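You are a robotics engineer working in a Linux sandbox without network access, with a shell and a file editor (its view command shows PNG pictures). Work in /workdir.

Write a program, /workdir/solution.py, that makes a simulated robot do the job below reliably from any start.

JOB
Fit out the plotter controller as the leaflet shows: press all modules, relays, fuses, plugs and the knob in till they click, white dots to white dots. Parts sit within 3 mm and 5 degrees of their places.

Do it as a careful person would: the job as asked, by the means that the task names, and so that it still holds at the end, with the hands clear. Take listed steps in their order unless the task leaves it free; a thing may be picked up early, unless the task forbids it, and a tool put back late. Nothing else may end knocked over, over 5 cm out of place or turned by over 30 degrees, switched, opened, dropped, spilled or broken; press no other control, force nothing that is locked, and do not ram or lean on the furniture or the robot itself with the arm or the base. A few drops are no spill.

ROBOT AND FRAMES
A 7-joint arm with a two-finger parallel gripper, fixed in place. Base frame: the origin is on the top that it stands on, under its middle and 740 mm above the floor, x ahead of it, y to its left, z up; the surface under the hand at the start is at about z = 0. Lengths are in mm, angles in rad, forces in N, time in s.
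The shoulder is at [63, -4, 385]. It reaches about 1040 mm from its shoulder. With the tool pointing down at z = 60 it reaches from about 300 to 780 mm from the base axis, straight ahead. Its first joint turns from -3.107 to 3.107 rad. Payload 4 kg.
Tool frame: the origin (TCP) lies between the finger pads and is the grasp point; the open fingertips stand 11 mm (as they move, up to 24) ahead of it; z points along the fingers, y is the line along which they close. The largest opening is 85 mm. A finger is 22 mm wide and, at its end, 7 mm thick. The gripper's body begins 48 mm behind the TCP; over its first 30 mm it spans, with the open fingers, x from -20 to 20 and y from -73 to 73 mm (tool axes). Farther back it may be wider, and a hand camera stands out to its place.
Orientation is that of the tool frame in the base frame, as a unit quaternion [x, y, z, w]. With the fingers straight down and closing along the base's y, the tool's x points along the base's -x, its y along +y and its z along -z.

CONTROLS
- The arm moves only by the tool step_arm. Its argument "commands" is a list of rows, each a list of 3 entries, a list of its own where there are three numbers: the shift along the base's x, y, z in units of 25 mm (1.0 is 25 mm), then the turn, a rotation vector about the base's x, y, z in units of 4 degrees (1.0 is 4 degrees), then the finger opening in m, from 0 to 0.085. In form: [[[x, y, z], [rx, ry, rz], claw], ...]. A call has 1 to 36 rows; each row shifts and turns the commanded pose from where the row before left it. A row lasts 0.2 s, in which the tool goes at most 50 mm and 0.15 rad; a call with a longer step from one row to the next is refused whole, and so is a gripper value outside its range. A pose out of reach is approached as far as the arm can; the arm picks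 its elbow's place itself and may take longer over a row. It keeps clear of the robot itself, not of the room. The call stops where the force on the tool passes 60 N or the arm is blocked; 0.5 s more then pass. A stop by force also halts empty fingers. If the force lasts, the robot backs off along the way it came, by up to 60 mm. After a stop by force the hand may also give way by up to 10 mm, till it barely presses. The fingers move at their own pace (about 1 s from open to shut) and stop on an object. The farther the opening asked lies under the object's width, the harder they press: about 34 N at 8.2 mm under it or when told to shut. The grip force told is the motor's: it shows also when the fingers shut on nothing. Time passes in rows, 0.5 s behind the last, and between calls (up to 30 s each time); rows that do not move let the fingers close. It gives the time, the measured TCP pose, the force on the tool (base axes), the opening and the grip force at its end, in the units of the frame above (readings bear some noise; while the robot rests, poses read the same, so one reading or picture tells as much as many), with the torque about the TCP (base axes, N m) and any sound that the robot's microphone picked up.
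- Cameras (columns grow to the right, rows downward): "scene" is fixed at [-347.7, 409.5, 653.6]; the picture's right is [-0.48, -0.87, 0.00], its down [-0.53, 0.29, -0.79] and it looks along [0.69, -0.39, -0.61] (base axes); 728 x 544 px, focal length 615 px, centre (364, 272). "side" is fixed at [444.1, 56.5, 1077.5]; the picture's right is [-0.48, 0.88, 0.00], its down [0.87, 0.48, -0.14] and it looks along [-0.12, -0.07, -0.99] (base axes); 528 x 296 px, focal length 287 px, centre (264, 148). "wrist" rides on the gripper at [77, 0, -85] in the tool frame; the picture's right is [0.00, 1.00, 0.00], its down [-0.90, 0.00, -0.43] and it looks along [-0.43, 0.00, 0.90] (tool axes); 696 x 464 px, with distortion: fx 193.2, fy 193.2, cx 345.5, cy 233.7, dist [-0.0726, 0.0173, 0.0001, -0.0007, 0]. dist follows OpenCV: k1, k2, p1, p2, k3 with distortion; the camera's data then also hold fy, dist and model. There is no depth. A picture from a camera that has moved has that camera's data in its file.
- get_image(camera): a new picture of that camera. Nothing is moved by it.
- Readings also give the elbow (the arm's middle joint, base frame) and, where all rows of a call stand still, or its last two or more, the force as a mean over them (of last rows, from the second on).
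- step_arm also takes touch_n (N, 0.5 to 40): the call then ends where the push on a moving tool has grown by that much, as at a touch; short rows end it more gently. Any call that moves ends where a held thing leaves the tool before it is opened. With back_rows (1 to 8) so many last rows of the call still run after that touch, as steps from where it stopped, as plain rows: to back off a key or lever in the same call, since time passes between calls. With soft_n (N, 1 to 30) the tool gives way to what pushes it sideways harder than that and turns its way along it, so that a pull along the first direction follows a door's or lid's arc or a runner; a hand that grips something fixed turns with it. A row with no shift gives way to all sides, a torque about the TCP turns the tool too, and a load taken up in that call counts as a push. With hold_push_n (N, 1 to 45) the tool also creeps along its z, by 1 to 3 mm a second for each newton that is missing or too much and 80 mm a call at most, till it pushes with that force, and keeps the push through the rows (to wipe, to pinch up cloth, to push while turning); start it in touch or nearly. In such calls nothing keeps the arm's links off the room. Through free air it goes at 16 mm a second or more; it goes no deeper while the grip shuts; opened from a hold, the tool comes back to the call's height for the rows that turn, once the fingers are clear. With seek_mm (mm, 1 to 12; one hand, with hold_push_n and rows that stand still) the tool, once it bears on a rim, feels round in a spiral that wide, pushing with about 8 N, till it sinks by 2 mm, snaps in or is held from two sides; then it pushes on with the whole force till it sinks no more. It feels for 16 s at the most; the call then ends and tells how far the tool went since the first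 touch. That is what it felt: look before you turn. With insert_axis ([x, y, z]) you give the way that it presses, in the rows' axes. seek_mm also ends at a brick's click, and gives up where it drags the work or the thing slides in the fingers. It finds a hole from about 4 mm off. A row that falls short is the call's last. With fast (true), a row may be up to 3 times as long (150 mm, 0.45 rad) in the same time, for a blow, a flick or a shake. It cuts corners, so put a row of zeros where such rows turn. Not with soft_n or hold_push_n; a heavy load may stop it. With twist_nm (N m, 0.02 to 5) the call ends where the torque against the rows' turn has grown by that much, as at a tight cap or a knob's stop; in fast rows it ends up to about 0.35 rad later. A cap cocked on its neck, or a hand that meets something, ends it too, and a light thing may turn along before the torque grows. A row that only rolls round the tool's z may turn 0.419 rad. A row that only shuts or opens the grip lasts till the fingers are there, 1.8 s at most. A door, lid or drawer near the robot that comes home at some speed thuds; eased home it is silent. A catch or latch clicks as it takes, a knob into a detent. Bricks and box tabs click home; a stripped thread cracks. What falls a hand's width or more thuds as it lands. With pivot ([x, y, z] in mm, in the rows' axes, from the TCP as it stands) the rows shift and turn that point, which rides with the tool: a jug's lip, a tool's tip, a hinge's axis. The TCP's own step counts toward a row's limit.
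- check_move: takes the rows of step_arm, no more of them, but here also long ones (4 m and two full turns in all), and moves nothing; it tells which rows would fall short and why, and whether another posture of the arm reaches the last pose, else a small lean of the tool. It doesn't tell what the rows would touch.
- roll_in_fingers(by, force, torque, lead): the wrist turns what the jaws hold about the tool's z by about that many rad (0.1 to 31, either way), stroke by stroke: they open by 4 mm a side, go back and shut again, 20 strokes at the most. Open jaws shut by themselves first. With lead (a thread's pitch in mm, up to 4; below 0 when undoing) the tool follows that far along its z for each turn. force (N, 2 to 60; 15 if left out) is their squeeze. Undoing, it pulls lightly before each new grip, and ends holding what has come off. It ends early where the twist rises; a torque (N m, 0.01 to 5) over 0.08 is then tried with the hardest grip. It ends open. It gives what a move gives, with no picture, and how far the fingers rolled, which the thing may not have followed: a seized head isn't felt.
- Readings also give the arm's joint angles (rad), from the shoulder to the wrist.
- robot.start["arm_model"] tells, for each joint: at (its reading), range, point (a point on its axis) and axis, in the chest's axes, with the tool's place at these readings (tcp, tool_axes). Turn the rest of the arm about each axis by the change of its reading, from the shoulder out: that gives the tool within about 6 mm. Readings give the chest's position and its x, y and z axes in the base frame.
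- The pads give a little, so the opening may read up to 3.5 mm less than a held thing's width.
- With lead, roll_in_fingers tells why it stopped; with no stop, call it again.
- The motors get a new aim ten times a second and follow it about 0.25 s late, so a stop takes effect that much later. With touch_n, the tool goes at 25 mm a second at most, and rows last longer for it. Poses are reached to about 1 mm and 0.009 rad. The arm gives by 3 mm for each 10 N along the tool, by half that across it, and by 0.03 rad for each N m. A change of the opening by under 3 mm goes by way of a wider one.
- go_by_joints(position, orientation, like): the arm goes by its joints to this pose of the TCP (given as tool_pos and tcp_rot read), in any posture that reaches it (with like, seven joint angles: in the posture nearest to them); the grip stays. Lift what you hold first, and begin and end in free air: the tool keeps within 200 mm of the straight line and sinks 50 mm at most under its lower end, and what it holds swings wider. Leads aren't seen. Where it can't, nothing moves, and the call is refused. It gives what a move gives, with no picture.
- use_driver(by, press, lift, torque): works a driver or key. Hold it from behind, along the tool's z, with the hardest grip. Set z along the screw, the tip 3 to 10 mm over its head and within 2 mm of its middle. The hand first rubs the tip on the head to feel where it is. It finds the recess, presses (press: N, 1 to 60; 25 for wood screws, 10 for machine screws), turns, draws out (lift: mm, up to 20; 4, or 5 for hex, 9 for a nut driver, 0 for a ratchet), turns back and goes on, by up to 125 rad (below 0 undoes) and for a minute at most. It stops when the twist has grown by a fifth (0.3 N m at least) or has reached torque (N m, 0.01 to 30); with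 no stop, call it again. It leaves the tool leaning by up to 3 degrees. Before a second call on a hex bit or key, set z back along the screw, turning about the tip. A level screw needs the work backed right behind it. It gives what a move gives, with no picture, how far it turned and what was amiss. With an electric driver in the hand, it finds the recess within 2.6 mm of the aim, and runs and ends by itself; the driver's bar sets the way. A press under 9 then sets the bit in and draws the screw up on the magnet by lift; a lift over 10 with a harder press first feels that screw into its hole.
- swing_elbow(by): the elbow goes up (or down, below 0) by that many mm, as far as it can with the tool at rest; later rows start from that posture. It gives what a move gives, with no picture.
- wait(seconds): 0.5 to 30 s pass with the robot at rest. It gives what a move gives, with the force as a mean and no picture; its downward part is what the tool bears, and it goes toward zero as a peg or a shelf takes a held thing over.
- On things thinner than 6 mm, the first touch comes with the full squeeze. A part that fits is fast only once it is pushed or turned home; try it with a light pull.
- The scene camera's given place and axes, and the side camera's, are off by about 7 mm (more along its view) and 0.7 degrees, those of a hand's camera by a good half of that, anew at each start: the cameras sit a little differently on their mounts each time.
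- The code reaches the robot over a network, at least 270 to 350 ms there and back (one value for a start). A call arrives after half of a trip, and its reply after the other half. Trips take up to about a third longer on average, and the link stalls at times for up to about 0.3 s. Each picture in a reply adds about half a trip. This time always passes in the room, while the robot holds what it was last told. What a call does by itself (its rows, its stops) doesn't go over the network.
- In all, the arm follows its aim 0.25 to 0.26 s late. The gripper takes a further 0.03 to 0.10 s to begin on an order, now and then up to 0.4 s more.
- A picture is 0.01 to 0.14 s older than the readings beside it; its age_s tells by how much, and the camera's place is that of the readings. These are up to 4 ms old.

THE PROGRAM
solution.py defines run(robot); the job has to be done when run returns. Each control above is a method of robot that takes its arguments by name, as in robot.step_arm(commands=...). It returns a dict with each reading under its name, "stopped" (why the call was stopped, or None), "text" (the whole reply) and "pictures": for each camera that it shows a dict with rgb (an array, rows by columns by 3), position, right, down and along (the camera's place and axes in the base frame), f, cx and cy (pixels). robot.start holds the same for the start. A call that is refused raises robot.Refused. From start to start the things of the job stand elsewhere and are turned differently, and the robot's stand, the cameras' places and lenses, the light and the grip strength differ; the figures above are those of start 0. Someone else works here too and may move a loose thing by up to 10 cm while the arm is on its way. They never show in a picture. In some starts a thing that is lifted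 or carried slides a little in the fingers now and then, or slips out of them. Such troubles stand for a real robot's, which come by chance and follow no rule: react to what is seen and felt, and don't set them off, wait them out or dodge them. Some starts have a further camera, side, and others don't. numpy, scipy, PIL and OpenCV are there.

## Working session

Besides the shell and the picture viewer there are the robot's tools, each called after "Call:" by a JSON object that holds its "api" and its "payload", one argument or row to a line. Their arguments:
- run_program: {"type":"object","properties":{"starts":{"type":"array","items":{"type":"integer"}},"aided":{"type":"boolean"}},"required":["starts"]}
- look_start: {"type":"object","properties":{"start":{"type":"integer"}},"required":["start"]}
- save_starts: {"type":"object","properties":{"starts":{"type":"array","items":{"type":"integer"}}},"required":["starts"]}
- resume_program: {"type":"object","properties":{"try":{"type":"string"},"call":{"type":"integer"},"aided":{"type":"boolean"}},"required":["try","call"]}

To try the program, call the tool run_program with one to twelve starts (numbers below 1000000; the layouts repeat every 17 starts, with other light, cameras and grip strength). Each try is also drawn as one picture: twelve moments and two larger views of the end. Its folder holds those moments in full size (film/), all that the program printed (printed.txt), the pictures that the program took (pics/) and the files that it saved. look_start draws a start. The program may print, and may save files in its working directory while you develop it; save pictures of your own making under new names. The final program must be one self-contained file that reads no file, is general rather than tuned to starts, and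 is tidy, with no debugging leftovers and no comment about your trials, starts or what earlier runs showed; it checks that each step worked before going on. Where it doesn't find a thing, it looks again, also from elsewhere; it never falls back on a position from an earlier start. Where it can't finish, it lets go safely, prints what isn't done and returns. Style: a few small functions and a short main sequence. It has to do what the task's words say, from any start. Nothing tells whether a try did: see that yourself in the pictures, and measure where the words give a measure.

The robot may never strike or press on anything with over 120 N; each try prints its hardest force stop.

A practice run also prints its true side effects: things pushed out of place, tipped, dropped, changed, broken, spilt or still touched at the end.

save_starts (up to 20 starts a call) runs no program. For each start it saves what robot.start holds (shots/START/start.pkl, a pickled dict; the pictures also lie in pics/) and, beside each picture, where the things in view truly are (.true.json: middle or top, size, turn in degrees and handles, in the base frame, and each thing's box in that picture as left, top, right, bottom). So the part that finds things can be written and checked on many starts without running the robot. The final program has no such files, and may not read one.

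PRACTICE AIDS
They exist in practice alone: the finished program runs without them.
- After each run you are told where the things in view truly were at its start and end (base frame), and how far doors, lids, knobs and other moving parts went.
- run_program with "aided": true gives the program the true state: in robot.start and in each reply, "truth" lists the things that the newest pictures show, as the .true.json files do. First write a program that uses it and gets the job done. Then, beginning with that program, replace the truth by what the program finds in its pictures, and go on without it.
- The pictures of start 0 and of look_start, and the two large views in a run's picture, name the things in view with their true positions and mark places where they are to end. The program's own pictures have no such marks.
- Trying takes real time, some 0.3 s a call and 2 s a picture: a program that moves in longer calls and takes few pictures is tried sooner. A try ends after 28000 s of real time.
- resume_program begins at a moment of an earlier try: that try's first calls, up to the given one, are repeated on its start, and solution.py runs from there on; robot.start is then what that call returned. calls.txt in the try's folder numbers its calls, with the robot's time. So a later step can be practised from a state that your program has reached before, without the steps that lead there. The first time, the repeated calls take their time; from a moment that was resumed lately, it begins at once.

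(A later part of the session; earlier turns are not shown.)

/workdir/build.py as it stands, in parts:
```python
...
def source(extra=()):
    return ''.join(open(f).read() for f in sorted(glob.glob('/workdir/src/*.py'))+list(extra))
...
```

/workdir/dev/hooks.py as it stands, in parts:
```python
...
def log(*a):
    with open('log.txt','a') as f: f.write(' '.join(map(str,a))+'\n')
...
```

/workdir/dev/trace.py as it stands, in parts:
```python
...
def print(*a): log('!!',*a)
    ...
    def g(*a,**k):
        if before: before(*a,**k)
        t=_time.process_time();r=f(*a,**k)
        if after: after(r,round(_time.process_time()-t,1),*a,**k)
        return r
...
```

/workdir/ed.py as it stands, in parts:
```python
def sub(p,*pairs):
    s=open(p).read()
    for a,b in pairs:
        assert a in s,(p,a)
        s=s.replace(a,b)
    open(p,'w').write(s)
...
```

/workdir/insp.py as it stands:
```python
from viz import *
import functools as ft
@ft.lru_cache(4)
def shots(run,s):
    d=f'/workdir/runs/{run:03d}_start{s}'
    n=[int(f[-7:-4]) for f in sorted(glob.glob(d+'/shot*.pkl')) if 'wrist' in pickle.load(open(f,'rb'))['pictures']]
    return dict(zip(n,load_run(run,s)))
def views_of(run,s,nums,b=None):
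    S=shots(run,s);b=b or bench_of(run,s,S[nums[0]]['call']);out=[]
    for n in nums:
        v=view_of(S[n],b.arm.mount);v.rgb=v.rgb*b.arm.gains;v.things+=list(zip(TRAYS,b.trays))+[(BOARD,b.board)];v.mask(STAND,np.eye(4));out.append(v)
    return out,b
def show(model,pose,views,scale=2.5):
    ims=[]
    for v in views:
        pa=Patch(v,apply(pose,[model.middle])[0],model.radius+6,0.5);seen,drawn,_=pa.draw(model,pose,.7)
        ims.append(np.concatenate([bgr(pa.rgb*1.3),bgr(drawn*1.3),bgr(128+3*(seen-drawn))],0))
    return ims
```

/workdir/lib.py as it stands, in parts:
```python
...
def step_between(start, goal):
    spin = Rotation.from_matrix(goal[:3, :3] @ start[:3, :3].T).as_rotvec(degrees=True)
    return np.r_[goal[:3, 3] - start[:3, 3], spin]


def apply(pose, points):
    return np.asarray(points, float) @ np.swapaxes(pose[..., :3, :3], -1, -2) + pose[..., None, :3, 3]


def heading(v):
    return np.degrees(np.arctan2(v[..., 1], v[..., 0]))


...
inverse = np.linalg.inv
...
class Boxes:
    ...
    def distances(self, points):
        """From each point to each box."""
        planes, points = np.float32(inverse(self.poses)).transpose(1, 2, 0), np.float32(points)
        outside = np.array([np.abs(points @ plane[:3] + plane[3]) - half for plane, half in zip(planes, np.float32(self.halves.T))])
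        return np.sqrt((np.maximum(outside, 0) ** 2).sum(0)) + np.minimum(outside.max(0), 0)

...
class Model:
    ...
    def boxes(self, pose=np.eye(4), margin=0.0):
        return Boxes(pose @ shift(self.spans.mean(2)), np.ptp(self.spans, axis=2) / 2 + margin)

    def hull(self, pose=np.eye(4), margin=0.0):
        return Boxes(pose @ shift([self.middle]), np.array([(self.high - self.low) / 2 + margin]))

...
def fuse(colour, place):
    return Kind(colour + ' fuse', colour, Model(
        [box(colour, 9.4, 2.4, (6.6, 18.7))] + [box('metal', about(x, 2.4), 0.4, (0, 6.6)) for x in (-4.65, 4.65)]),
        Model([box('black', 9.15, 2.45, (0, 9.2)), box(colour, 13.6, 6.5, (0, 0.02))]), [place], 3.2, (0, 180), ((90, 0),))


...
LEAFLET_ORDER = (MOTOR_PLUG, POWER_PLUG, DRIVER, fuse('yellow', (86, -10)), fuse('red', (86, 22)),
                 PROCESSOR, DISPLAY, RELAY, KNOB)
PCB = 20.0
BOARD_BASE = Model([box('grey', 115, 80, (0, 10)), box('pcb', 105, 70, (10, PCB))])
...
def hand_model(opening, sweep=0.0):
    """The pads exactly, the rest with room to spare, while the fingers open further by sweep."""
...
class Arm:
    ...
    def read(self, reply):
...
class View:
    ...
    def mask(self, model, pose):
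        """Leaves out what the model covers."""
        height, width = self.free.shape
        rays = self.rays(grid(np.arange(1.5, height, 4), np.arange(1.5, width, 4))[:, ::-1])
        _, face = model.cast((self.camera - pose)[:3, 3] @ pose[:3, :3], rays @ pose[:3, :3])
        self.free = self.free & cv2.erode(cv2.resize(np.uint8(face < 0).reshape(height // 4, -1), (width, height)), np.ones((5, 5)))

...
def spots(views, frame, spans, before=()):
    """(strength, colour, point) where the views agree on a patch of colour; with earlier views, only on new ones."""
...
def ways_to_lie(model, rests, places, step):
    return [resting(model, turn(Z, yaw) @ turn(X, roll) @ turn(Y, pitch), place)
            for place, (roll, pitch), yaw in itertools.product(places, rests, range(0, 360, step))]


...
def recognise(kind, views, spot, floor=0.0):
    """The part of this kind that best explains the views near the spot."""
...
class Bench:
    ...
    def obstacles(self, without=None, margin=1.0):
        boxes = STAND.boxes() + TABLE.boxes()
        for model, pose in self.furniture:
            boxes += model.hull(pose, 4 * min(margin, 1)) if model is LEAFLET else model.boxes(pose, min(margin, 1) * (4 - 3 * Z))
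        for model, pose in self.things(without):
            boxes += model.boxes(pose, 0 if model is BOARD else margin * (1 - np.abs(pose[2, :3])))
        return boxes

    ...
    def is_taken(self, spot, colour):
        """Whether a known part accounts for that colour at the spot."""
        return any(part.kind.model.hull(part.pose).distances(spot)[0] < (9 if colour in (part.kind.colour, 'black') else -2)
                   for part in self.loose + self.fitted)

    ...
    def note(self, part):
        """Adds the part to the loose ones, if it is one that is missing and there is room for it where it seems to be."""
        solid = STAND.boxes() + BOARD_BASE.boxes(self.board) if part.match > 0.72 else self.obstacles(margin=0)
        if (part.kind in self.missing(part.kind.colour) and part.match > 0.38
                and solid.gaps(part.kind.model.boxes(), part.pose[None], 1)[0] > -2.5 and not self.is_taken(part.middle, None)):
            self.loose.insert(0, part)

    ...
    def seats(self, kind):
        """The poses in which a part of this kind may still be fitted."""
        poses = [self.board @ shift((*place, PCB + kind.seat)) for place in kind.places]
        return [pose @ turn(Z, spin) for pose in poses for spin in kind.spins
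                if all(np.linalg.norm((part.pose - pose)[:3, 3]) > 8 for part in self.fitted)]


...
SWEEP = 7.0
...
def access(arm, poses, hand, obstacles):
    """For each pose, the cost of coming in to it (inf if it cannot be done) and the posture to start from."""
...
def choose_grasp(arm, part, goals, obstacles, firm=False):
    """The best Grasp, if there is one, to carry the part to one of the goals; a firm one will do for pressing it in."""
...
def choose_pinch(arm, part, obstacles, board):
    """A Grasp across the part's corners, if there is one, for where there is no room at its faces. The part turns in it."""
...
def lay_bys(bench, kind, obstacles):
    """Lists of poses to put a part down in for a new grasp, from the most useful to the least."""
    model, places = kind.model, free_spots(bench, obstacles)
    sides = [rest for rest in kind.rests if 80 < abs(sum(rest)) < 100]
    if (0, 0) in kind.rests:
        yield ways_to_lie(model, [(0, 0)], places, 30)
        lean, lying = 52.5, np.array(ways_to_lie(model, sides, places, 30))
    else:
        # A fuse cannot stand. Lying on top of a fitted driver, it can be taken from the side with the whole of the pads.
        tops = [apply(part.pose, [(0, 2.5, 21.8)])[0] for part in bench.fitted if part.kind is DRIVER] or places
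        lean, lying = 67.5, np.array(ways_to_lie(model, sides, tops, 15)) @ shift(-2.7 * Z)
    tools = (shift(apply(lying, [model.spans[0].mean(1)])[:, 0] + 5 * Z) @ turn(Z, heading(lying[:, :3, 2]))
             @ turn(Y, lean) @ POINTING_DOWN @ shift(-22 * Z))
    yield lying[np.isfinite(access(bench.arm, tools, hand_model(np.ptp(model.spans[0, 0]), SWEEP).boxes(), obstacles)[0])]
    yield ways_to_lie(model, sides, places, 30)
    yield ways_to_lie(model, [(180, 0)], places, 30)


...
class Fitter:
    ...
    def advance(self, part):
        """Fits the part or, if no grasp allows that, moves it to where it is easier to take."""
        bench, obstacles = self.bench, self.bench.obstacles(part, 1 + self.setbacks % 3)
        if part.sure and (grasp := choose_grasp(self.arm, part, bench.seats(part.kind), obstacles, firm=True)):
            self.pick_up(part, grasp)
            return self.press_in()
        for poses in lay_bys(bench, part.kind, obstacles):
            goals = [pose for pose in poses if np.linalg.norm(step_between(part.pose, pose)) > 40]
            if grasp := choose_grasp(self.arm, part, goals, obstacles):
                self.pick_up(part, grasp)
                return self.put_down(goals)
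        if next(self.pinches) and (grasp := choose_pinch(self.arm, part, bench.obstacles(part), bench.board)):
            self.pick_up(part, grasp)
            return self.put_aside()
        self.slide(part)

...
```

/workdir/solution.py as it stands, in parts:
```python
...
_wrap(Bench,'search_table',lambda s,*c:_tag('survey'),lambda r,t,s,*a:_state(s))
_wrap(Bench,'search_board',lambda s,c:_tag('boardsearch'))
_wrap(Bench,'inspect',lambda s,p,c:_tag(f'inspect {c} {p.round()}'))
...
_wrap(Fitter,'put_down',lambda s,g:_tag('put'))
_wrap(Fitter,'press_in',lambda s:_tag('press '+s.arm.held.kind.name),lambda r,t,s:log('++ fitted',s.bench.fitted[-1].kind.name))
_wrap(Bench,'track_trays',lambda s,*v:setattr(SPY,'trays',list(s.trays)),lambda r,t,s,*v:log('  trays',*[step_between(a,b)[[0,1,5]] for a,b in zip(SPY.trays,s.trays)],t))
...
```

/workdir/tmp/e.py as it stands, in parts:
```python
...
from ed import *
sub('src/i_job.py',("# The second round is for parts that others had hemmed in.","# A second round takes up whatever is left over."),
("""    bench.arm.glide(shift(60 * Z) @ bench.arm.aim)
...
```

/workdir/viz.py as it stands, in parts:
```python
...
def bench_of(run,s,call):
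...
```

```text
truly, at the start (base frame, mm): controller main board middle [330.0, 211.0, 21.0], turned 6.0 degrees; purple driver module middle [403.0, 517.0, 20.0], turned 77.0 degrees; purple driver module middle [298.0, 462.0, 20.0], turned 130.0 degrees; purple driver module middle [476.0, 354.0, 11.0], turned 159.0 degrees; purple driver module middle [237.0, 494.0, 20.0], turned -108.0 degrees; green motor plug middle [354.0, -204.0, 6.0], turned -94.0 degrees; green motor plug middle [246.0, -171.0, 20.0], turned -111.0 degrees; green motor plug middle [171.0, -4.0, 11.0], turned 83.0 degrees; green motor plug middle [271.0, -107.0, 20.0], turned -164.0 degrees; orange power plug middle [331.0, -88.0, 20.0], turned 165.0 degrees; red blade fuse middle [412.0, -195.0, 3.0], turned 168.0 degrees; yellow blade fuse middle [207.0, -237.0, 3.0], turned -177.0 degrees; blue relay middle [137.0, 261.0, 11.0], turned 3.0 degrees; blue relay middle [283.0, -192.0, 10.0], turned -9.0 degrees; red processor module middle [20.0, 442.0, 9.0], turned 119.0 degrees; grey display module middle [334.0, 402.0, 17.0], turned 151.0 degrees
truly, at the end (base frame, mm): controller main board middle [330.0, 211.0, 21.0], turned 6.0 degrees; purple driver module middle [249.0, 213.0, 33.0], turned 6.0 degrees; purple driver module middle [333.0, 221.0, 33.0], turned 6.0 degrees; purple driver module middle [291.0, 217.0, 33.0], turned 6.0 degrees; purple driver module middle [374.0, 225.0, 33.0], turned 6.0 degrees; green motor plug middle [245.0, 257.0, 34.0], turned 6.0 degrees; green motor plug middle [370.0, 269.0, 34.0], turned 6.0 degrees; green motor plug middle [329.0, 265.0, 34.0], turned 6.0 degrees; green motor plug middle [287.0, 261.0, 34.0], turned 6.0 degrees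; orange power plug middle [410.0, 273.0, 34.0], turned 5.0 degrees; red blade fuse middle [412.0, -195.0, 3.0], turned 168.0 degrees; yellow blade fuse middle [393.0, 214.0, 30.0], turned 14.0 degrees; blue relay middle [137.0, 261.0, 11.0], turned 3.0 degrees; blue relay middle [283.0, -192.0, 10.0], turned -9.0 degrees; red processor module middle [20.0, 442.0, 9.0], turned 119.0 degrees; grey display module middle [334.0, 402.0, 17.0], turned 151.0 degrees
Traceback (most recent call last):
  File "solution.py", line 1748, in run
    try: _run(Spy(robot))
         ~~~~^^^^^^^^^^^^
  File "solution.py", line 1669, in run
    fitter.fit_all(kind)
    ~~~~~~~~~~~~~~^^^^^^
  File "solution.py", line 1637, in fit_all
    bench.search(kind, backward=self.setbacks % 4 == 3)
    ~~~~~~~~~~~~^^^^^^^^^^^^^^^^^^^^^^^^^^^^^^^^^^^^^^^
  File "solution.py", line 1261, in search
    look(kind.colour)
    ~~~~^^^^^^^^^^^^^
  File "solution.py", line 1709, in g
    t=_time.process_time();r=f(*a,**k)
                             ~^^^^^^^^
  File "solution.py", line 1234, in search_table
    if any(map(self.missing, colours)) and (more := self.look_into_nooks(views)):
                                                    ~~~~~~~~~~~~~~~~~~~~^^^^^^^
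  File "solution.py", line 1709, in g
    t=_time.process_time();r=f(*a,**k)
                             ~^^^^^^^^
  File "solution.py", line 1227, in look_into_nooks
    more += self.off_board([self.look_at(nook, 200, 15)])
                            ~~~~~~~~~~~~^^^^^^^^^^^^^^^
  File "solution.py", line 1070, in look_at
    arm.travel(poses[some[best]], postures[best], obstacles)
    ~~~~~~~~~~^^^^^^^^^^^^^^^^^^^^^^^^^^^^^^^^^^^^^^^^^^^^^^
  File "solution.py", line 553, in travel
    arrived = self.swing(joints)
  File "solution.py", line 538, in swing
    self.call(self.robot.go_by_joints, position=self.aim[:3, 3].tolist(), like=joints.tolist(),
    ~~~~~~~~~^^^^^^^^^^^^^^^^^^^^^^^^^^^^^^^^^^^^^^^^^^^^^^^^^^^^^^^^^^^^^^^^^^^^^^^^^^^^^^^^^^
  File "solution.py", line 500, in call
    self.read(control(**arguments))
    ~~~~~~~~~^^^^^^^^^^^^^^^^^^^^^^
  File "solution.py", line 1710, in g
    if after: after(r,round(_time.process_time()-t,1),*a,**k)
              ~~~~~^^^^^^^^^^^^^^^^^^^^^^^^^^^^^^^^^^^^^^^^^^
  File "solution.py", line 1740, in _inhand
    assert _time.time()-_T0<3000,'dev time limit'
           ^^^^^^^^^^^^^^^^^^^^^
AssertionError: dev time limit
```

```bash
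cd /workdir && cp tmp/final_026.py solution.py && for d in runs/027_*; do echo "== ${d#runs/027_}"; awk '/TEST/{on=1} on' $d/log.txt | grep -E '^(!!|\+\+|>> (drag|survey|boardsearch|put))' | sed 's/!! TEST: let go of the/DROP/; s/^>> //; s/^!! //; s/boardsearch/B/; s/survey/SURVEY/; s/++ fitted/OK/' | tr '\n' '|' | sed 's/DROP/\n  DROP/g'; echo; done
```

```text
== start2040

  DROP driver|B|SURVEY|OK driver|B|SURVEY|no driver was found|B|SURVEY|no driver was found|B|SURVEY|no driver was found|SURVEY|B|no driver was found|B|SURVEY|no driver was found|B|SURVEY|no driver was found|B|SURVEY|no driver was found|SURVEY|
== start2041

  DROP driver|B|put|put|OK driver|put|
  DROP yellow fuse|B|drag|B|put|OK yellow fuse|put|OK red fuse|OK processor|
  DROP display|
== start2042

  DROP driver|B|OK driver|OK driver|drag|put|
  DROP yellow fuse|B|pinch yellow fuse [ 70. -21.  22.] None|drag|B|drag|the fingertip missed the yellow fuse|B|pinch yellow fuse [ 16. -21.  22.] 25|put|the yellow fuse slipped out of the fingers|SURVEY|B|drag|SURVEY|B|put|OK yellow fuse|drag|pinch red fuse [132.  48.   2.] 23|
== start2043

  DROP driver|B|drag|B|pinch driver [71. 34. 27.] None|drag|B|drag|
== start2044

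  DROP driver|B|OK driver|put|put|OK yellow fuse|drag|put|OK red fuse|OK processor|
  DROP display|B|put|
== start2045

  DROP driver|B|OK driver|OK driver|drag|put|
  DROP yellow fuse|B|pinch yellow fuse [68.  0. 22.] None|drag|B|drag|B|pinch yellow fuse [69.  8. 23.] None|drag|B|drag|B|pinch yellow fuse [69.  7. 23.] None|drag|B|drag|
== start2046

  DROP driver|put|put|put|OK driver|put|
  DROP yellow fuse|B|drag|B|pinch yellow fuse [ 18. -18.  22.] 23|put|B|OK yellow fuse|put|OK red fuse|
  DROP processor|B|
== start2047

  DROP driver|B|OK driver|put|put|OK driver|put|
  DROP yellow fuse|B|SURVEY|no yellow fuse was found|B|SURVEY|no yellow fuse was found|SURVEY|B|no yellow fuse was found|B|SURVEY|no yellow fuse was found|B|SURVEY|no yellow fuse was found|B|SURVEY|no yellow fuse was found|SURVEY|B|
== start2048

  DROP driver|B|drag|B|pinch driver [63. 37. 27.] None|drag|B|drag|B|pinch driver [42. 38. 27.] 29|put|put|put|OK driver|put|
  DROP yellow fuse|B|drag|B|put|OK yellow fuse|put|OK red fuse|OK processor|
  DROP display|
== start2049

  DROP driver|B|OK driver|drag|put|
  DROP yellow fuse|B|pinch yellow fuse [ 23. -20.  22.] 23|the fingers missed the yellow fuse|B|drag|B|pinch yellow fuse [ 11. -15.  22.] 24|put|the yellow fuse slipped out of the fingers|SURVEY|
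== start2050

  DROP driver|B|drag|B|pinch driver [-4. 33. 29.] 30|put|put|put|put|put|B|drag|B|pinch driver [-91.  28.  29.] 20|put|put|put|put|put|B|put|OK driver|put|OK yellow fuse|put|
  DROP red fuse|B|
== start2051

  DROP driver|B|put|drag|B|put|OK driver|put|put|
  DROP driver|put|put|OK driver|put|
  DROP yellow fuse|B|SURVEY|no yellow fuse was found|B|SURVEY|no yellow fuse was found|SURVEY|B|no yellow fuse was found|B|SURVEY|
```

```bash
cd /workdir && for s in 2040 2047 2051 2050; do echo "== $s"; tac runs/027_start$s/log.txt | awk '{print} /TEST/{exit}' | tac | grep -E '^(>> (inspect|board)|  rec|!!)|shot.*inspect' | sed -E 's/ +#[0-9]+ shot ([0-9]+).*/s\1/' | head -42 | tr '\n' ' ' | sed 's/>>/\n>>/g; s/  rec/\n   rec/g' | cut -c1-150; echo; done
```

```text
== 2040
!! TEST: let go of the driver 
>> boardsearch 
>> boardsearch !! no driver was found 
>> boardsearch !! no driver was found 
>> boardsearch !! no driver was found 
>> boardsearch !! no driver was found 
>> boardsearch !! no driver was found 
>> boardsearch !! no driver was found 
>> boardsearch !! no driver was found 

== 2047
!! TEST: let go of the yellow fuse 
>> boardsearch 
>> inspect yellow [383. 175.  28.] s112 s113 s114 
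   rec 3 yellow fuse [378.1 172.7  29.9] yaw 135.1 up [-0.64  0.77  0.07] m 0.22 lead 3.7 2.8  
   rec 3 yellow fuse [385.  175.9  27.6] yaw -94.3 up [-0.16  0.76  0.63] m 0.30 lead 5.1 2.7  s115 
   rec 4 yellow fuse [383.9 180.2  36.3] yaw -29.5 up [ 0.06  1.   -0.05] m 0.10 lead 1.9 4.2  !! no yellow fuse was found 
>> boardsearch 
>> inspect yellow [383. 175.  28.] s139 s140 s141 
   rec 3 yellow fuse [377.5 172.7  29.5] yaw 136.8 up [-0.65  0.75  0.06] m 0.16 lead 2.4 2.2  
   rec 3 yellow fuse [385.  176.5  27.8] yaw -92.4 up [-0.11  0.87  0.47] m 0.29 lead 1.1 2.5  !! no yellow fuse was found 
>> inspect yellow [162. 352.   4.] s168 s169 s170 
   rec 3 yellow fuse [157.7 358.3   2.4] yaw 13.0 up [-0.  1.  0.] m 0.40 lead 5.0 2.6  s171 
   rec 4 yellow fuse [157.7 358.1   2.4] yaw 9.6 up [0. 1. 0.] m 0.42 lead 7.9 3.6  s172 
   rec 5 yellow fuse [157.7 358.3   2.4] yaw 7.3 up [0. 1. 0.] m 0.33 lead 2.7 4.8  
>> boardsearch 
>> inspect yellow [383. 175.  28.] s179 s180 s181 
   rec 3 yellow fuse [377.7 172.9  29.8] yaw 134.1 up [-0.64  0.77  0.08] m 0.22 lead 2.8 2.7  
   rec 3 yellow fuse [383.9 176.7  26.8] yaw -87.2 up [-0.05  0.74  0.67] m 0.25 lead 4.9 2.7  !! no yellow fuse was found 
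>> boardsearch 
>> inspect yellow [383. 175.  28.] s194 s195 s196 
   rec 3 yellow fuse [378.2 172.4  30.4] yaw 133.5 up [-0.63  0.77  0.1 ] m 0.22 lead 3.3 2.6  

== 2051
!! TEST: let go of the yellow fuse 
>> boardsearch 
>> inspect yellow [396. 214.  28.] s151 s152 s153 
   rec 3 yellow fuse [391.5 213.4  31.4] yaw 90.7 up [0. 1. 0.] m 0.17 lead 1.2 2.8  
   rec 3 yellow fuse [393.1 210.3  37.4] yaw 103.5 up [0. 1. 0.] m 0.21 lead 0.5 2.9  !! no yellow fuse was found 
>> boardsearch 
>> inspect yellow [396. 216.  28.] s172 s173 s174 
   rec 3 yellow fuse [393.1 216.7  31.4] yaw 56.8 up [0. 1. 0.] m 0.19 lead 0.4 3.1  
   rec 3 yellow fuse [392.7 213.8  37.4] yaw 83.7 up [-0.  1.  0.] m 0.12 lead 1.1 3.1  !! no yellow fuse was found 
>> boardsearch 
>> inspect yellow [396. 214.  28.] s205 s206 s207 
   rec 3 yellow fuse [391.6 213.1  31.4] yaw 92.4 up [0. 1. 0.] m 0.13 lead 0.5 2.4  
   rec 3 yellow fuse [393.2 210.1  37.4] yaw 104.9 up [-0.  1.  0.] m 0.19 lead 0.7 2.4  !! no yellow fuse was found 
>> boardsearch 
>> inspect yellow [396. 216.  28.] s220 s221 s222 
   rec 3 yellow fuse [393.1 216.9  31.4] yaw 55.7 up [0. 1. 0.] m 0.13 lead 0.3 3.1  
   rec 3 yellow fuse [392.5 214.1  37.4] yaw 82.9 up [-0.  1.  0.] m 0.14 lead 0.9 3.0  

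== 2050
!! TEST: let go of the red fuse 
>> boardsearch 
>> inspect red [306. 138.  28.] s191 s192 s193 
   rec 3 red fuse [305.3 145.1  31.4] yaw -35.5 up [0. 1. 0.] m 0.22 lead 5.7 3.0  
   rec 3 red fuse [305.8 145.3  36.2] yaw -25.5 up [0.28 0.96 0.02] m 0.19 lead 4.2 3.1  
   rec 3 processor [301.  147.1  20.7] yaw 134.2 up [ 0.03 -0.99 -0.1 ] m 0.12 lead 0.5 9.8  
   rec 3 processor [296.7 148.6  33.3] yaw -45.5 up [0.34 0.94 0.05] m 0.11 lead 2.5 9.7  
>> inspect red [184. 107.  44.] 
```

```bash
cd /workdir && export OMP_NUM_THREADS=1 OPENBLAS_NUM_THREADS=1 && grep 'shot.*boardsearch' runs/027_start2040/log.txt | head -13 | awk '{printf $3" "}'; echo; python3 - <<'E'
from insp import *
def crop(run,s,n):
    im=cv2.imread(shots(run,s)[n]['png'])[10:290,188:508].copy();cv2.putText(im,f'{s}/{n}',(4,16),0,0.5,(0,0,255),2);return im
S=shots(27,2040);ns=[n for n in S if S[n]['tag']=='boardsearch']
rows=[[crop(27,2047,n) for n in (112,113,114)]+[crop(27,2051,n) for n in (151,152,153)],[crop(27,2040,n) for n in ns[:6]],[crop(27,2040,n) for n in ns[6:12]]]
cv2.imwrite('tmp/nf.png',np.vstack([np.hstack(r) for r in rows]))
E
```

```text
100 101 102 103 104 105 124 125 126 127 128 129 145 
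```

View /workdir/tmp/nf.png

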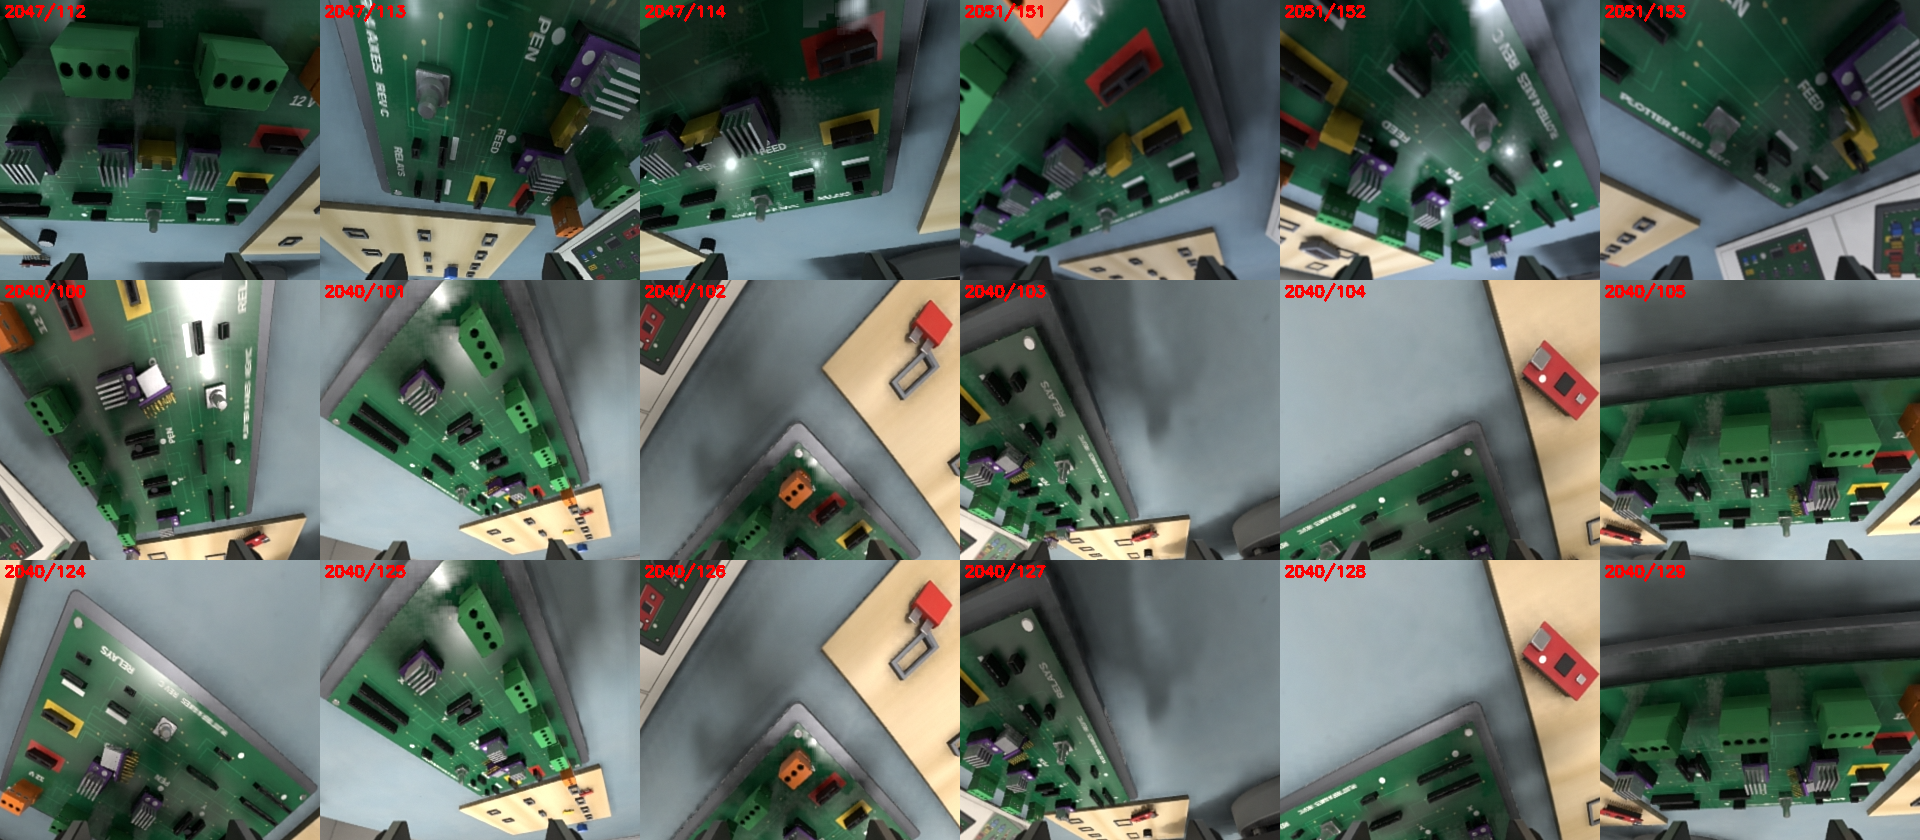

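```bash
cd /workdir && export OMP_NUM_THREADS=1 OPENBLAS_NUM_THREADS=1 && cat ev3.py | head -40; cat > t19.py <<'E'
"""collect board searches of run 27: views, before, bench, colour, the part found (if any)"""
from insp import *
import re
def cases():
    for s in range(2040,2052):
        L=open(f'runs/027_start{s}/log.txt').read().split('\n');S=shots(27,s)
        first=[n for n in S if S[n]['tag']=='explore'][-5:];name=None;seen=set()
        for i,l in enumerate(L):
            if 'TEST' in l: name=l.split('of the ')[1]
            if l.startswith('>> boardsearch') and name:
                j=next((k for k in range(i+1,len(L)) if L[k][:2] in('>>','!!','==')),len(L))
                ns=[int(x.split()[2]) for x in L[i:j] if ' shot ' in x]
                nxt=next((x for x in L[j:] if x.startswith('==') or x.startswith('>> survey') or x.startswith('!!')),'')
                m=re.match(r'== '+name+r' \[(.*?)\]',nxt)
                truth=np.array(m[1].split(),float) if m else {2040:(400,63,28),2047:(382,176,29),2051:(393,214,30),2050:(306,137,29)}.get(s)
                if truth is None or len(ns)!=6: continue
                b=bench_of(27,s,S[ns[0]]['call']);key=(tuple(truth),len(b.fitted))
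                if key in seen: continue
                seen.add(key);kind=next(k for k in LEAFLET_ORDER if k.name==name)
                b.loose=[p for p in b.loose if BOARD_BASE.hull(b.board).distances(p.middle)[0]>30]
                views,_=views_of(27,s,ns[1:],b);before,_=views_of(27,s,first,b)
                for v,p in itertools.product(views,b.fitted): v.mask(p.kind.model,p.pose)
                yield s,ns,b,kind,np.array(truth,float),views,before
if __name__=='__main__':
    for s,ns,b,kind,truth,views,before in cases():
        f=[x for x in spots(views,b.board,((-140,141),(-105,106),(12,45)),before) if x[1]==kind.colour]
        print(s,ns[0],kind.name,apply(inverse(b.board),[truth])[0].round(),' '.join(f"{'*'*int(np.linalg.norm((p-truth)[:2])<13)}{v:.2f}{'T'*b.is_taken(p,kind.colour)}" for v,_,p in f[:9]),flush=True)
E
time python3 t19.py
```

```text
from insp import *
I=pickle.load(open('tmp/insp.pkl','rb'))
def best3(c): return max((r for r in c['recs'] if r['n']<=3),key=lambda r:r['m'])
rng=np.random.default_rng(0)
sel=[c for c in I if (c['true'] and (best3(c)['m']<.6 or best3(c)['lead']<3.5 or rng.random()<.05)) or (not c['true'] and (c['colour']=='black' and (max(r['m'] for r in c['recs'])>.3) or best3(c)['m']<.6 and c['colour']!='black'))]
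if len(sys.argv)>2: sel=[c for c in I if eval(sys.argv[2])]
for c in sel[int(sys.argv[1])::2]:
    V,b=views_of(c['run'],c['s'],c['shots'][:3]);o=best3(c);spot=c['spot']
    closer=spots(b.off_board(V),shift(spot*(1,1,0)),((-60,61),(-60,61),(4,21)))
    spot=min((p for _,h,p in closer if h==c['colour'] and np.linalg.norm(p-spot)<28),key=lambda p:np.linalg.norm(p-spot),default=spot)
    floor=PCB if BOARD_BASE.hull(b.board).distances(spot*(1,1,0)+10*Z)[0]<-8 else 0
    ks=[k for k in LEAFLET_ORDER if k.colour==c['colour'] and (not c['true'] or k.name==c['true'][0])]
    p=max((recognise(k,V,spot,floor) for k in ks),key=lambda p:p.match)
    e=f"d {np.linalg.norm(p.middle-c['true'][1]):.1f} y {(heading(p.pose[:3,0])-c['true'][2]+180)%360-180:.0f} u {np.linalg.norm(p.pose[2,:3]-c['true'][3]):.1f}" if c['true'] else '-- '+o['kind']+str(p.middle.round())
    print(c['run'],c['s'],c['shots'][0],p.kind.name,f"{o['m']:.2f}>{p.match:.2f} L {o['lead']:.0f}>{p.lead:.0f}",e,flush=True)
2040 100 driver [38. -8. 28.] *0.14T
2040 145 driver [38. -8. 28.] *0.14T
2041 108 driver [94.  3. 28.] *0.18 0.03
2041 131 yellow fuse [81.  6. 22.] *0.26
2041 144 yellow fuse [89.  5. 22.] *0.21 0.18 0.04
2042 85 driver [ -79. -176.   11.] 0.23
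2042 110 yellow fuse [ 70. -21.  22.] *0.47 0.17
2042 123 yellow fuse [ 16. -21.  22.] *0.47 0.32
2042 160 yellow fuse [-21. -12.  22.] *0.55
2042 185 yellow fuse [ 16. -18.  22.] *0.48
2043 130 driver [72. 34. 28.] *0.15 0.14
2043 149 driver [71. 34. 28.] *0.15 0.03
2043 167 driver [69. 35. 28.] *0.16 0.03
2044 92 driver [ -9. -12.  31.] *0.25
2044 146 display [  8. -34.  34.] *0.33 0.06T 0.05T 0.04T 0.04 0.03T 0.03
2045 118 driver [-273. -152.   20.] 0.24
2045 143 yellow fuse [68.  0. 22.] *0.58
2045 156 yellow fuse [72.  3. 23.] *0.59
2045 169 yellow fuse [69.  8. 23.] *0.59
2045 182 yellow fuse [68. 13. 22.] *0.59
2045 195 yellow fuse [69.  7. 23.] *0.59
2045 208 yellow fuse [76.  4. 22.] *0.56
2046 138 yellow fuse [ 26. -18.  22.] *0.51
2046 151 yellow fuse [ 18. -18.  22.] *0.55
2046 164 yellow fuse [43. 13. 46.] 0.33 0.15 0.03
2047 85 driver [-331.  -59.   20.] 0.17
2047 106 yellow fuse [23. 13. 29.] *0.49
2048 90 driver [62. 31. 28.] *0.16
2048 105 driver [64. 37. 28.] *0.15
2048 120 driver [62. 37. 28.] *0.15
2048 135 driver [42. 38. 28.] *0.13
2048 161 yellow fuse [ 62. -12.  22.] *0.60
2048 174 yellow fuse [ 25. -18.  23.] *0.61
2049 103 driver [  1. -16.  31.] *0.29
2049 126 yellow fuse [ 23. -20.  22.] *0.58 0.12 0.03
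2049 139 yellow fuse [ 65. -19.  23.] *0.54 0.03 0.03
2049 152 yellow fuse [ 11. -15.  22.] *0.59 0.16
2050 97 driver [-27.  31.  31.] *0.34 0.33T 0.03
2050 116 driver [-4. 33. 29.] 0.40 *0.25
2050 130 driver [-6. 34. 29.] 0.45 *0.31
2050 143 driver [-91.  28.  29.] *0.32 0.03
2050 163 driver [-90.  29.  29.] *0.29
2050 185 red fuse [75. -3. 29.] *0.26 0.11
2051 90 driver [159. 129.  11.] 0.11
2051 113 driver [-95. 210.  17.] 0.13
2051 145 yellow fuse [63. -3. 30.] *0.56
real	0m36.731s
user	0m35.204s
sys	0m1.389s
```

```bash
cd /workdir && export OMP_NUM_THREADS=1 OPENBLAS_NUM_THREADS=1 && python3 - <<'E'
from ed import *
sub('src/b_things.py',("[place], 3.2, (0, 180), ((90, 0),))","[place], 3.2,\n        spins=(0, 180), rests=((90, 0), (0, 90), (180, 0)))"))
sub('src/h_grasp.py',("ways_to_lie(model, sides, tops, 15)","ways_to_lie(model, sides, tops, 15)"),
("""        # A fuse cannot stand. Lying on top of a fitted driver, it can be taken from the side with the whole of the pads.
""","""        # A fuse cannot stand on its blades. Flat on top of a fitted driver, it can be taken with the whole of the pads.
        sides = sides[:1]
"""))
sub('src/g_bench.py',("""        return any(part.kind.model.hull(part.pose).distances(spot)[0] < (9 if colour in (part.kind.colour, 'black') else -2)
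                   for part in self.loose + self.fitted)""","""        alike = [part for part in self.loose if colour in (part.kind.colour, 'black')]
        return any(part.kind.model.hull(part.pose).distances(spot)[0] < (9 if part in alike else -2)
                   for part in self.loose + self.fitted)"""))
sub('src/i_job.py',("bench.obstacles(part), bench.board)","bench.obstacles(part, 0.3), bench.board)"))
import build
open('lib.py','w').write(build.source())
E
cat > t20.py <<'E'
from insp import *
def desc(p,b): return f"{p.kind.name} {apply(inverse(b.board),[p.middle])[0].round(1)} yaw {heading(p.pose[:3,0]):.0f} up {p.pose[2,:3].round(1)} m {p.match:.2f} lead {p.lead:.1f}"
for s,ns,k,spot in ((2047,(112,113,114),3,(383,175,28)),(2047,(139,140,141),3,(383,175,28)),(2047,(179,180,181),3,(383,175,28)),(2051,(151,152,153),3,(396,214,28)),(2051,(172,173,174),3,(396,216,28)),(2050,(191,192,193),4,(306,138,28)),(2040,(100,124,145),2,(400,63,28)),(2040,(100,124,145),2,(404,65,28))):
    V,b=views_of(27,s,ns);kind=LEAFLET_ORDER[k]
    for v in V: v.things+=[(p.kind.model,p.pose) for p in b.fitted]
    p=max((recognise(kind,V,np.array(spot,float),f) for f in (PCB,PCB+15)),key=lambda p:p.match);b.loose=[q for q in b.loose if q.kind is not kind];b.note(p)
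    print(s,desc(p,b),p in b.loose,flush=True)
    if p in b.loose:
        out=[]
        for i in range(5):
            ob=b.obstacles(p,2)
            if choose_grasp(b.arm,p,b.seats(p.kind),ob,True): out+=['fit'];break
            for j,goals in enumerate(lay_bys(b,p.kind,ob)):
                goals=[pose for pose in goals if np.linalg.norm(step_between(p.pose, pose)) > 40]
                if g:=choose_grasp(b.arm,p,goals,ob):
                    c,_=access(b.arm,np.array(goals)@g.hold,hand_model(g.width,SWEEP).boxes(),ob);p.pose=goals[c.argmin()]
                    out.append(f'{j}:w{g.width:.0f}{p.pose[2,:3].round().astype(int)}');break
            else: out+=['pinch' if choose_pinch(b.arm,p,b.obstacles(p,.3),b.board) else 'nudge'];break
        print('    ',*out)
E
(python3 t20.py > tmp/t20.txt 2>&1 & timeout 200 python3 ev3.py 0 "c['colour'] in ('yellow','red') and (not c['true'] or 'fuse' in c['true'][0]) and (best3(c)['m']<.66 or best3(c)['lead']<5 or rng.random()<.3)" > tmp/ev3f.txt 2>&1; wait); cat tmp/t20.txt tmp/ev3f.txt
```

```text
2047 yellow fuse [23.8 12.9 29.4] yaw 90 up [ 0.  0. -1.] m 0.46 lead 13.0 True
     pinch
2047 yellow fuse [23.7 13.  29.4] yaw 90 up [ 0.  0. -1.] m 0.53 lead 14.3 True
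     pinch
2047 yellow fuse [23.6 12.7 29.4] yaw 91 up [-0.  0. -1.] m 0.51 lead 12.2 True
     pinch
2051 yellow fuse [62.8 -2.6 29.4] yaw 15 up [-1.  0.  0.] m 0.54 lead 2.6 True
     pinch
2051 yellow fuse [62.8 -2.6 29.4] yaw 18 up [-1. -0.  0.] m 0.54 lead 3.3 True
     pinch
2050 red fuse [82.9 -2.7 29.4] yaw -22 up [-1.  0.  0.] m 0.53 lead 0.7 True
     nudge
2040 driver [37.8 -7.9 27.5] yaw -31 up [ 1.  -0.  -0.1] m 0.51 lead 16.3 True
     1:w22[1 0 0] 0:w13[0 0 1] fit
2040 driver [46.5  9.6 32.8] yaw -47 up [0. 0. 1.] m 0.67 lead 27.7 False
21 1000 52 red fuse 0.79>0.82 L 9>11 -- red fuse[532. 115.   2.]
21 1002 52 red fuse 0.71>0.68 L 16>20 d 0.1 y -0 u 0.0
21 1005 110 yellow fuse 0.67>0.73 L 8>15 -- yellow fuse[342.  47.  11.]
21 1005 124 yellow fuse 0.64>0.68 L 8>12 -- yellow fuse[342.  47.  11.]
21 1005 145 red fuse 0.78>0.81 L 7>10 d 0.0 y 0 u 0.0
21 1006 52 red fuse 0.81>0.81 L 12>12 -- red fuse[ 114. -170.   11.]
21 1007 49 processor 0.00>0.19 L 0>2 -- red fuse[ 637. -186.    8.]
21 1008 46 yellow fuse 0.73>0.74 L 7>7 -- yellow fuse[187. -93.   2.]
21 1011 52 red fuse 0.00>-0.26 L 0>11 -- red fuse[607. 226.   4.]
21 1013 52 red fuse 0.83>0.82 L 13>16 d 0.1 y -0 u 0.0
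21 1016 46 yellow fuse 0.00>0.15 L 0>1 -- yellow fuse[239. 241.   9.]
21 1016 128 yellow fuse 0.64>0.67 L 6>8 d 0.0 y 0 u 0.0
22 1001 120 red fuse 0.78>0.79 L 6>9 d 0.1 y -0 u 0.0
22 1009 52 red fuse 0.77>0.77 L 5>3 -- red fuse[ 235. -227.    2.]
22 1022 46 yellow fuse 0.65>0.69 L 2>6 d 7.1 y 171 u 1.6
22 1029 48 yellow fuse 0.73>0.77 L 4>5 -- yellow fuse[184. 285.   2.]
22 1029 127 yellow fuse 0.73>0.72 L 4>4 d 0.1 y 0 u 0.0
22 1032 130 red fuse 0.81>0.81 L 7>8 d 0.1 y -0 u 0.0
22 1039 46 yellow fuse 0.61>0.71 L 9>14 -- yellow fuse[355.  76.  11.]
22 1039 52 red fuse 0.29>0.19 L 8>1 -- red fuse[231. 731.   9.]
23 2000 52 red fuse 0.78>0.76 L 6>7 d 0.0 y 0 u 0.0
23 2001 114 red fuse 0.80>0.84 L 10>11 -- red fuse[ 326. -203.    2.]
23 2003 46 yellow fuse 0.77>0.77 L 3>3 d 0.1 y 0 u 0.0
23 2004 49 red fuse 0.81>0.81 L 11>12 d 0.0 y -0 u 0.0
23 2008 47 yellow fuse 0.48>0.69 L 6>10 -- yellow fuse[355.  76.  11.]
23 2008 244 yellow fuse 0.46>0.72 L 2>9 d 0.2 y -1 u 0.0
23 2009 110 red fuse 0.79>0.79 L 4>5 d 0.0 y 0 u 0.0
23 2010 126 red fuse 0.82>0.83 L 5>7 -- red fuse[ 132. -399.    2.]
23 2011 46 yellow fuse 0.73>0.75 L 2>2 -- yellow fuse[187. -93.   2.]
24 2008 46 yellow fuse 0.75>0.75 L 13>13 -- yellow fuse[355.  76.  11.]
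24 2014 48 yellow fuse 0.78>0.78 L 7>7 d 0.1 y 0 u 0.0
24 2018 55 red fuse 0.78>0.79 L 4>4 -- red fuse[ 321. -236.    2.]
```

```bash
cd /workdir && grep -A34 'pinch driver \[-4' runs/027_start2050/log.txt | cut -c1-150 | sed -E 's/ q \[[^]]*\]//' | tail -26; echo; grep -A22 'pinch yellow fuse \[ 16' runs/027_start2042/log.txt | sed -E 's/ q \[[^]]*\]//'| cut -c1-210 | tail -14; echo; grep -A21 'pinch yellow fuse \[ 11' runs/027_start2049/log.txt | sed -E 's/ q \[[^]]*\]//'| cut -c1-210| tail -13; grep -E '^(==|  drag)' runs/027_start2045/log.txt | tail -12;  grep -E '^(==|  drag)' runs/027_start2043/log.txt | tail -6
```

```text
    #503 step t1337/1879 d [0.42 0.41 0.15] g37.8  -> [336.3, 55.0, 47.8] F [-0.4, -0.5, -0.6] w 37.4 0.0
    #504 step t1338/1881 d [-0.36 -0.19  0.15] g37.8  -> [334.9, 54.3, 47.6] F [0.0, 0.3, 0.9] w 37.4 0.0
    #505 step t1339/1883 d [0.48 0.23 0.27] g37.8  -> [335.8, 54.5, 49.0] F [0.0, 0.4, 0.5] w 37.4 0.0
    #506 step t1341/1884 d [-0.06  0.11 -0.57] g37.8  -> [335.6, 55.6, 47.9] F [-0.1, 0.0, 0.5] w 37.4 0.1
    #507 step t1342/1886 d [ 0.06 -0.55  0.09] g37.8  -> [335.8, 54.4, 47.8] F [-0.2, 1.0, -0.2] w 37.4 0.1
    #508 step t1344/1892 d [0. 0. 0.] g0.0  -> [335.6, 54.6, 50.1] F [-0.52, -0.2, 4.48] w 27.5 22.1
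    #509 step t1346/1897 d [0. 0. 6.] g0.0  -> [335.8, 54.6, 53.8] F [0.38, 0.1, 1.92] w 21.9 21.6
    #510 step t1347/1903 d [ 0.  0. 39.] g0.0  -> [336.5, 53.8, 93.8] F [0.3, 0.1, 0.3] w 21.9 22.0
  held [ 1.11  0.17 21.42]
    #511 step t1349/1906 d [ 0.  0. 45.] g0.0  -> [335.0, 53.7, 138.4] F [-0.5, -0.1, 0.0] w 21.9 22.2
>> put
>> put
>> put
>> put
>> put
    #512 go_b t1351/1910 dq 0.04  -> [335.3, 54.4, 92.1] F [-0.1, -0.7, -0.3] w 21.9 21.9
    #513 step t1354/1915 d [  0.31   0.21 -34.  ] g0.0 {'touch_n': 6} -> [336.0, 53.9, 59.4] F [0.22, 0.0, -0.04] w 21.9 21.5
    #514 step t1355/1917 d [-0.23  0.43 -0.78] g0.0  -> [335.8, 55.0, 58.5] F [0.0, 0.8, 0.6] w 21.9 21.9
    #515 step t1357/1924 d [  0.   0. -14.] g0.0 {'touch_n': 2.5} -> [335.3, 55.2, 53.8] F [0.9, 0.7, 0.9] w 21.9 21.6 stopped in row 8: the force on 
    #516 step t1359/1930 d [0. 0. 0.] g28.4  -> [335.3, 55.2, 53.7] F [0.27, 0.12, 0.3] w 28.4 0.0
    #517 step t1361/1935 d [ 0.  0. 45.] g28.4  -> [335.5, 55.6, 99.1] F [-0.4, -0.3, 0.2] w 28.4 0.1
    #518 step t1363/1939 d [0. 0. 0.] g85.0  -> [335.4, 55.6, 98.8] F [0.19, -0.11, -0.08] w 85.4 0.1
>> near [328.03  59.82  33.8 ]
    #519 go_b t1365/1941 dq 0.04  -> [360.3, 35.1, 137.5] F [0.4, 0.0, 0.8] w 85.4 0.0
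    #520 shot 127 near [328.03  59.82  33.8 ]
    #521 go_b t1368/1947 dq 0.01  -> [299.2, 67.4, 167.4] F [-0.3, -0.5, 0.2] w 85.4 0.1

    #565 step t1411/1854 d [ 0.06 -0.08  0.36] g32.4  -> [314.2, 384.4, 46.1] F [-0.2, 0.8, 0.3] w 32.5 0.1
    #566 step t1412/1855 d [-0.06 -0.62  0.18] g32.4  -> [313.8, 383.5, 45.9] F [0.6, 0.0, -0.1] w 32.5 0.1
    #567 step t1413/1856 d [ 0.18 -0.08  0.3 ] g32.4  -> [314.7, 382.9, 47.4] F [0.9, 0.1, 0.7] w 32.5 0.1
    #568 step t1415/1858 d [-0.36  0.28 -0.6 ] g32.4  -> [313.8, 383.2, 46.1] F [-1.0, -0.2, -0.2] w 32.5 0.1
    #569 step t1416/1862 d [0. 0. 0.] g0.0  -> [313.7, 383.6, 46.4] F [0.19, 0.02, 0.71] w 20.8 33.5
    #570 step t1418/1867 d [0. 0. 6.] g0.0  -> [313.3, 383.2, 52.3] F [-0.04, 0.14, -0.06] w 20.8 34.2
    #571 step t1420/1870 d [ 0.  0. 39.] g0.0  -> [314.0, 383.0, 91.4] F [-0.2, 0.5, -0.1] w 20.8 33.6
  held [-0.58 -0.74 24.  ]
    #572 step t1422/1873 d [ 0.  0. 45.] g0.0  -> [313.7, 383.1, 136.7] F [-0.7, 1.2, 0.3] w 20.8 33.9
>> put
    #573 go_b t1423/1877 dq 0.56  -> [313.6, 383.0, 136.4] F [0.2, 0.4, -0.1] w 0.1 27.2 stopped: the held thing left the tool; the commanded pose is now the measured one
!! the yellow fuse slipped out of the fingers
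    #574 step t1426/1880 d [0. 0. 0.] g85.0  -> [313.6, 383.0, 136.4] F [0.02, 0.01, -0.03] w 84.8 0.0
>> survey

    #710 step t1708/2225 d [-0.28 -0.91  0.49] g31.7  -> [270.6, 390.5, 47.1] F [0.0, 0.9, 0.1] w 31.7 0.0
    #711 step t1709/2225 d [-0.76 -0.13 -0.41] g31.7  -> [269.5, 390.5, 46.7] F [-0.2, 0.4, 0.9] w 31.7 0.2
    #712 step t1711/2228 d [0. 0. 0.] g0.0  -> [269.5, 390.5, 46.8] F [-0.02, -0.11, 0.44] w 22.7 35.2
    #713 step t1713/2230 d [0. 0. 6.] g0.0  -> [268.9, 388.9, 51.9] F [0.01, -0.04, 0.12] w 22.7 35.9
    #714 step t1715/2232 d [ 0.  0. 39.] g0.0  -> [266.9, 388.5, 93.1] F [0.4, -0.6, 0.0] w 22.7 35.7
  held [-0.17  0.97 24.4 ]
    #715 step t1717/2233 d [ 0.  0. 45.] g0.0  -> [268.9, 388.9, 136.2] F [-0.1, 0.0, 0.2] w 22.7 35.8
>> put
    #716 go_b t1720/2237 dq 0.02  -> [300.0, 480.8, 114.7] F [0.0, -0.8, 1.2] w 22.7 36.4
    #717 step t1722/2239 d [ -0.32   0.19 -36.  ] g0.0 {'touch_n': 6} -> [299.6, 480.8, 79.8] F [0.38, 0.07, -0.14] w 22.7 35.4
    #718 step t1724/2240 d [ 0.05  0.12 -0.66] g0.0  -> [299.3, 481.0, 78.6] F [-0.6, 0.7, 0.1] w 22.7 36.0
    #719 step t1725/2241 d [ 0.23 -0.    0.06] g0.0  -> [299.3, 481.0, 78.7] F [0.1, 0.3, -0.5] w 0.2 29.1 stopped in row 2: the held thing left the tool; the commanded pose is now the measured one
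!! the yellow fuse slipped out of the fingers
== yellow fuse [ 342.5 -141.6   22.4] yaw -20.2 up [-0.  1.  0.] m 0.66 lead 12.8
  drag [-7. 14. 29.] [ 3.36 -5.96  0.  ] lean 14.0 10.1
== yellow fuse [ 341.5 -146.4   23. ] yaw -19.6 up [-0.01  1.    0.01] m 0.73 lead 15.1
  drag [-3.  1. 27.] [ 6.59 -1.84  0.  ] lean 0.0 11.4
== yellow fuse [ 347.2 -148.1   23.1] yaw -19.7 up [-0.01  1.    0.03] m 0.72 lead 18.6
  drag [-3.  2. 27.] [ 5.89 -3.48  0.  ] lean 0.0 3.8
== yellow fuse [ 351.8 -150.4   22.4] yaw -20.1 up [-0.  1.  0.] m 0.62 lead 14.2
  drag [-9. -6. 29.] [-5.56  3.98  0.  ] lean 14.0 4.3
== yellow fuse [ 347.  -147.2   23.1] yaw -20.1 up [-0.01  1.    0.02] m 0.71 lead 20.9
  drag [-5. -5. 29.] [-5.96 -3.36  0.  ] lean 10.0 8.6
== yellow fuse [ 339.5 -149.9   22.4] yaw -18.7 up [0. 1. 0.] m 0.63 lead 17.2
  drag [-3. -1. 25.] [6.23 2.83 0.  ] lean 0.0 9.1
== driver [ 377.9 -319.1   27.5] yaw 15.4 up [ 0.99 -0.   -0.14] m 0.57 lead 8.7
  drag [-4.  0. 37.] [28.04 -0.    0.  ] lean 0.0 10.0
== driver [ 379.1 -319.1   27.5] yaw 16.2 up [ 0.99 -0.   -0.14] m 0.53 lead 11.6
  drag [-4.  0. 37.] [103.04  -0.     0.  ] lean 0.0 34.1
== driver [ 380.6 -319.4   27.5] yaw 15.8 up [ 0.99 -0.   -0.14] m 0.50 lead 8.8
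  drag [-4.  0. 37.] [88.04 -0.    0.  ] lean 0.0 29.0
```

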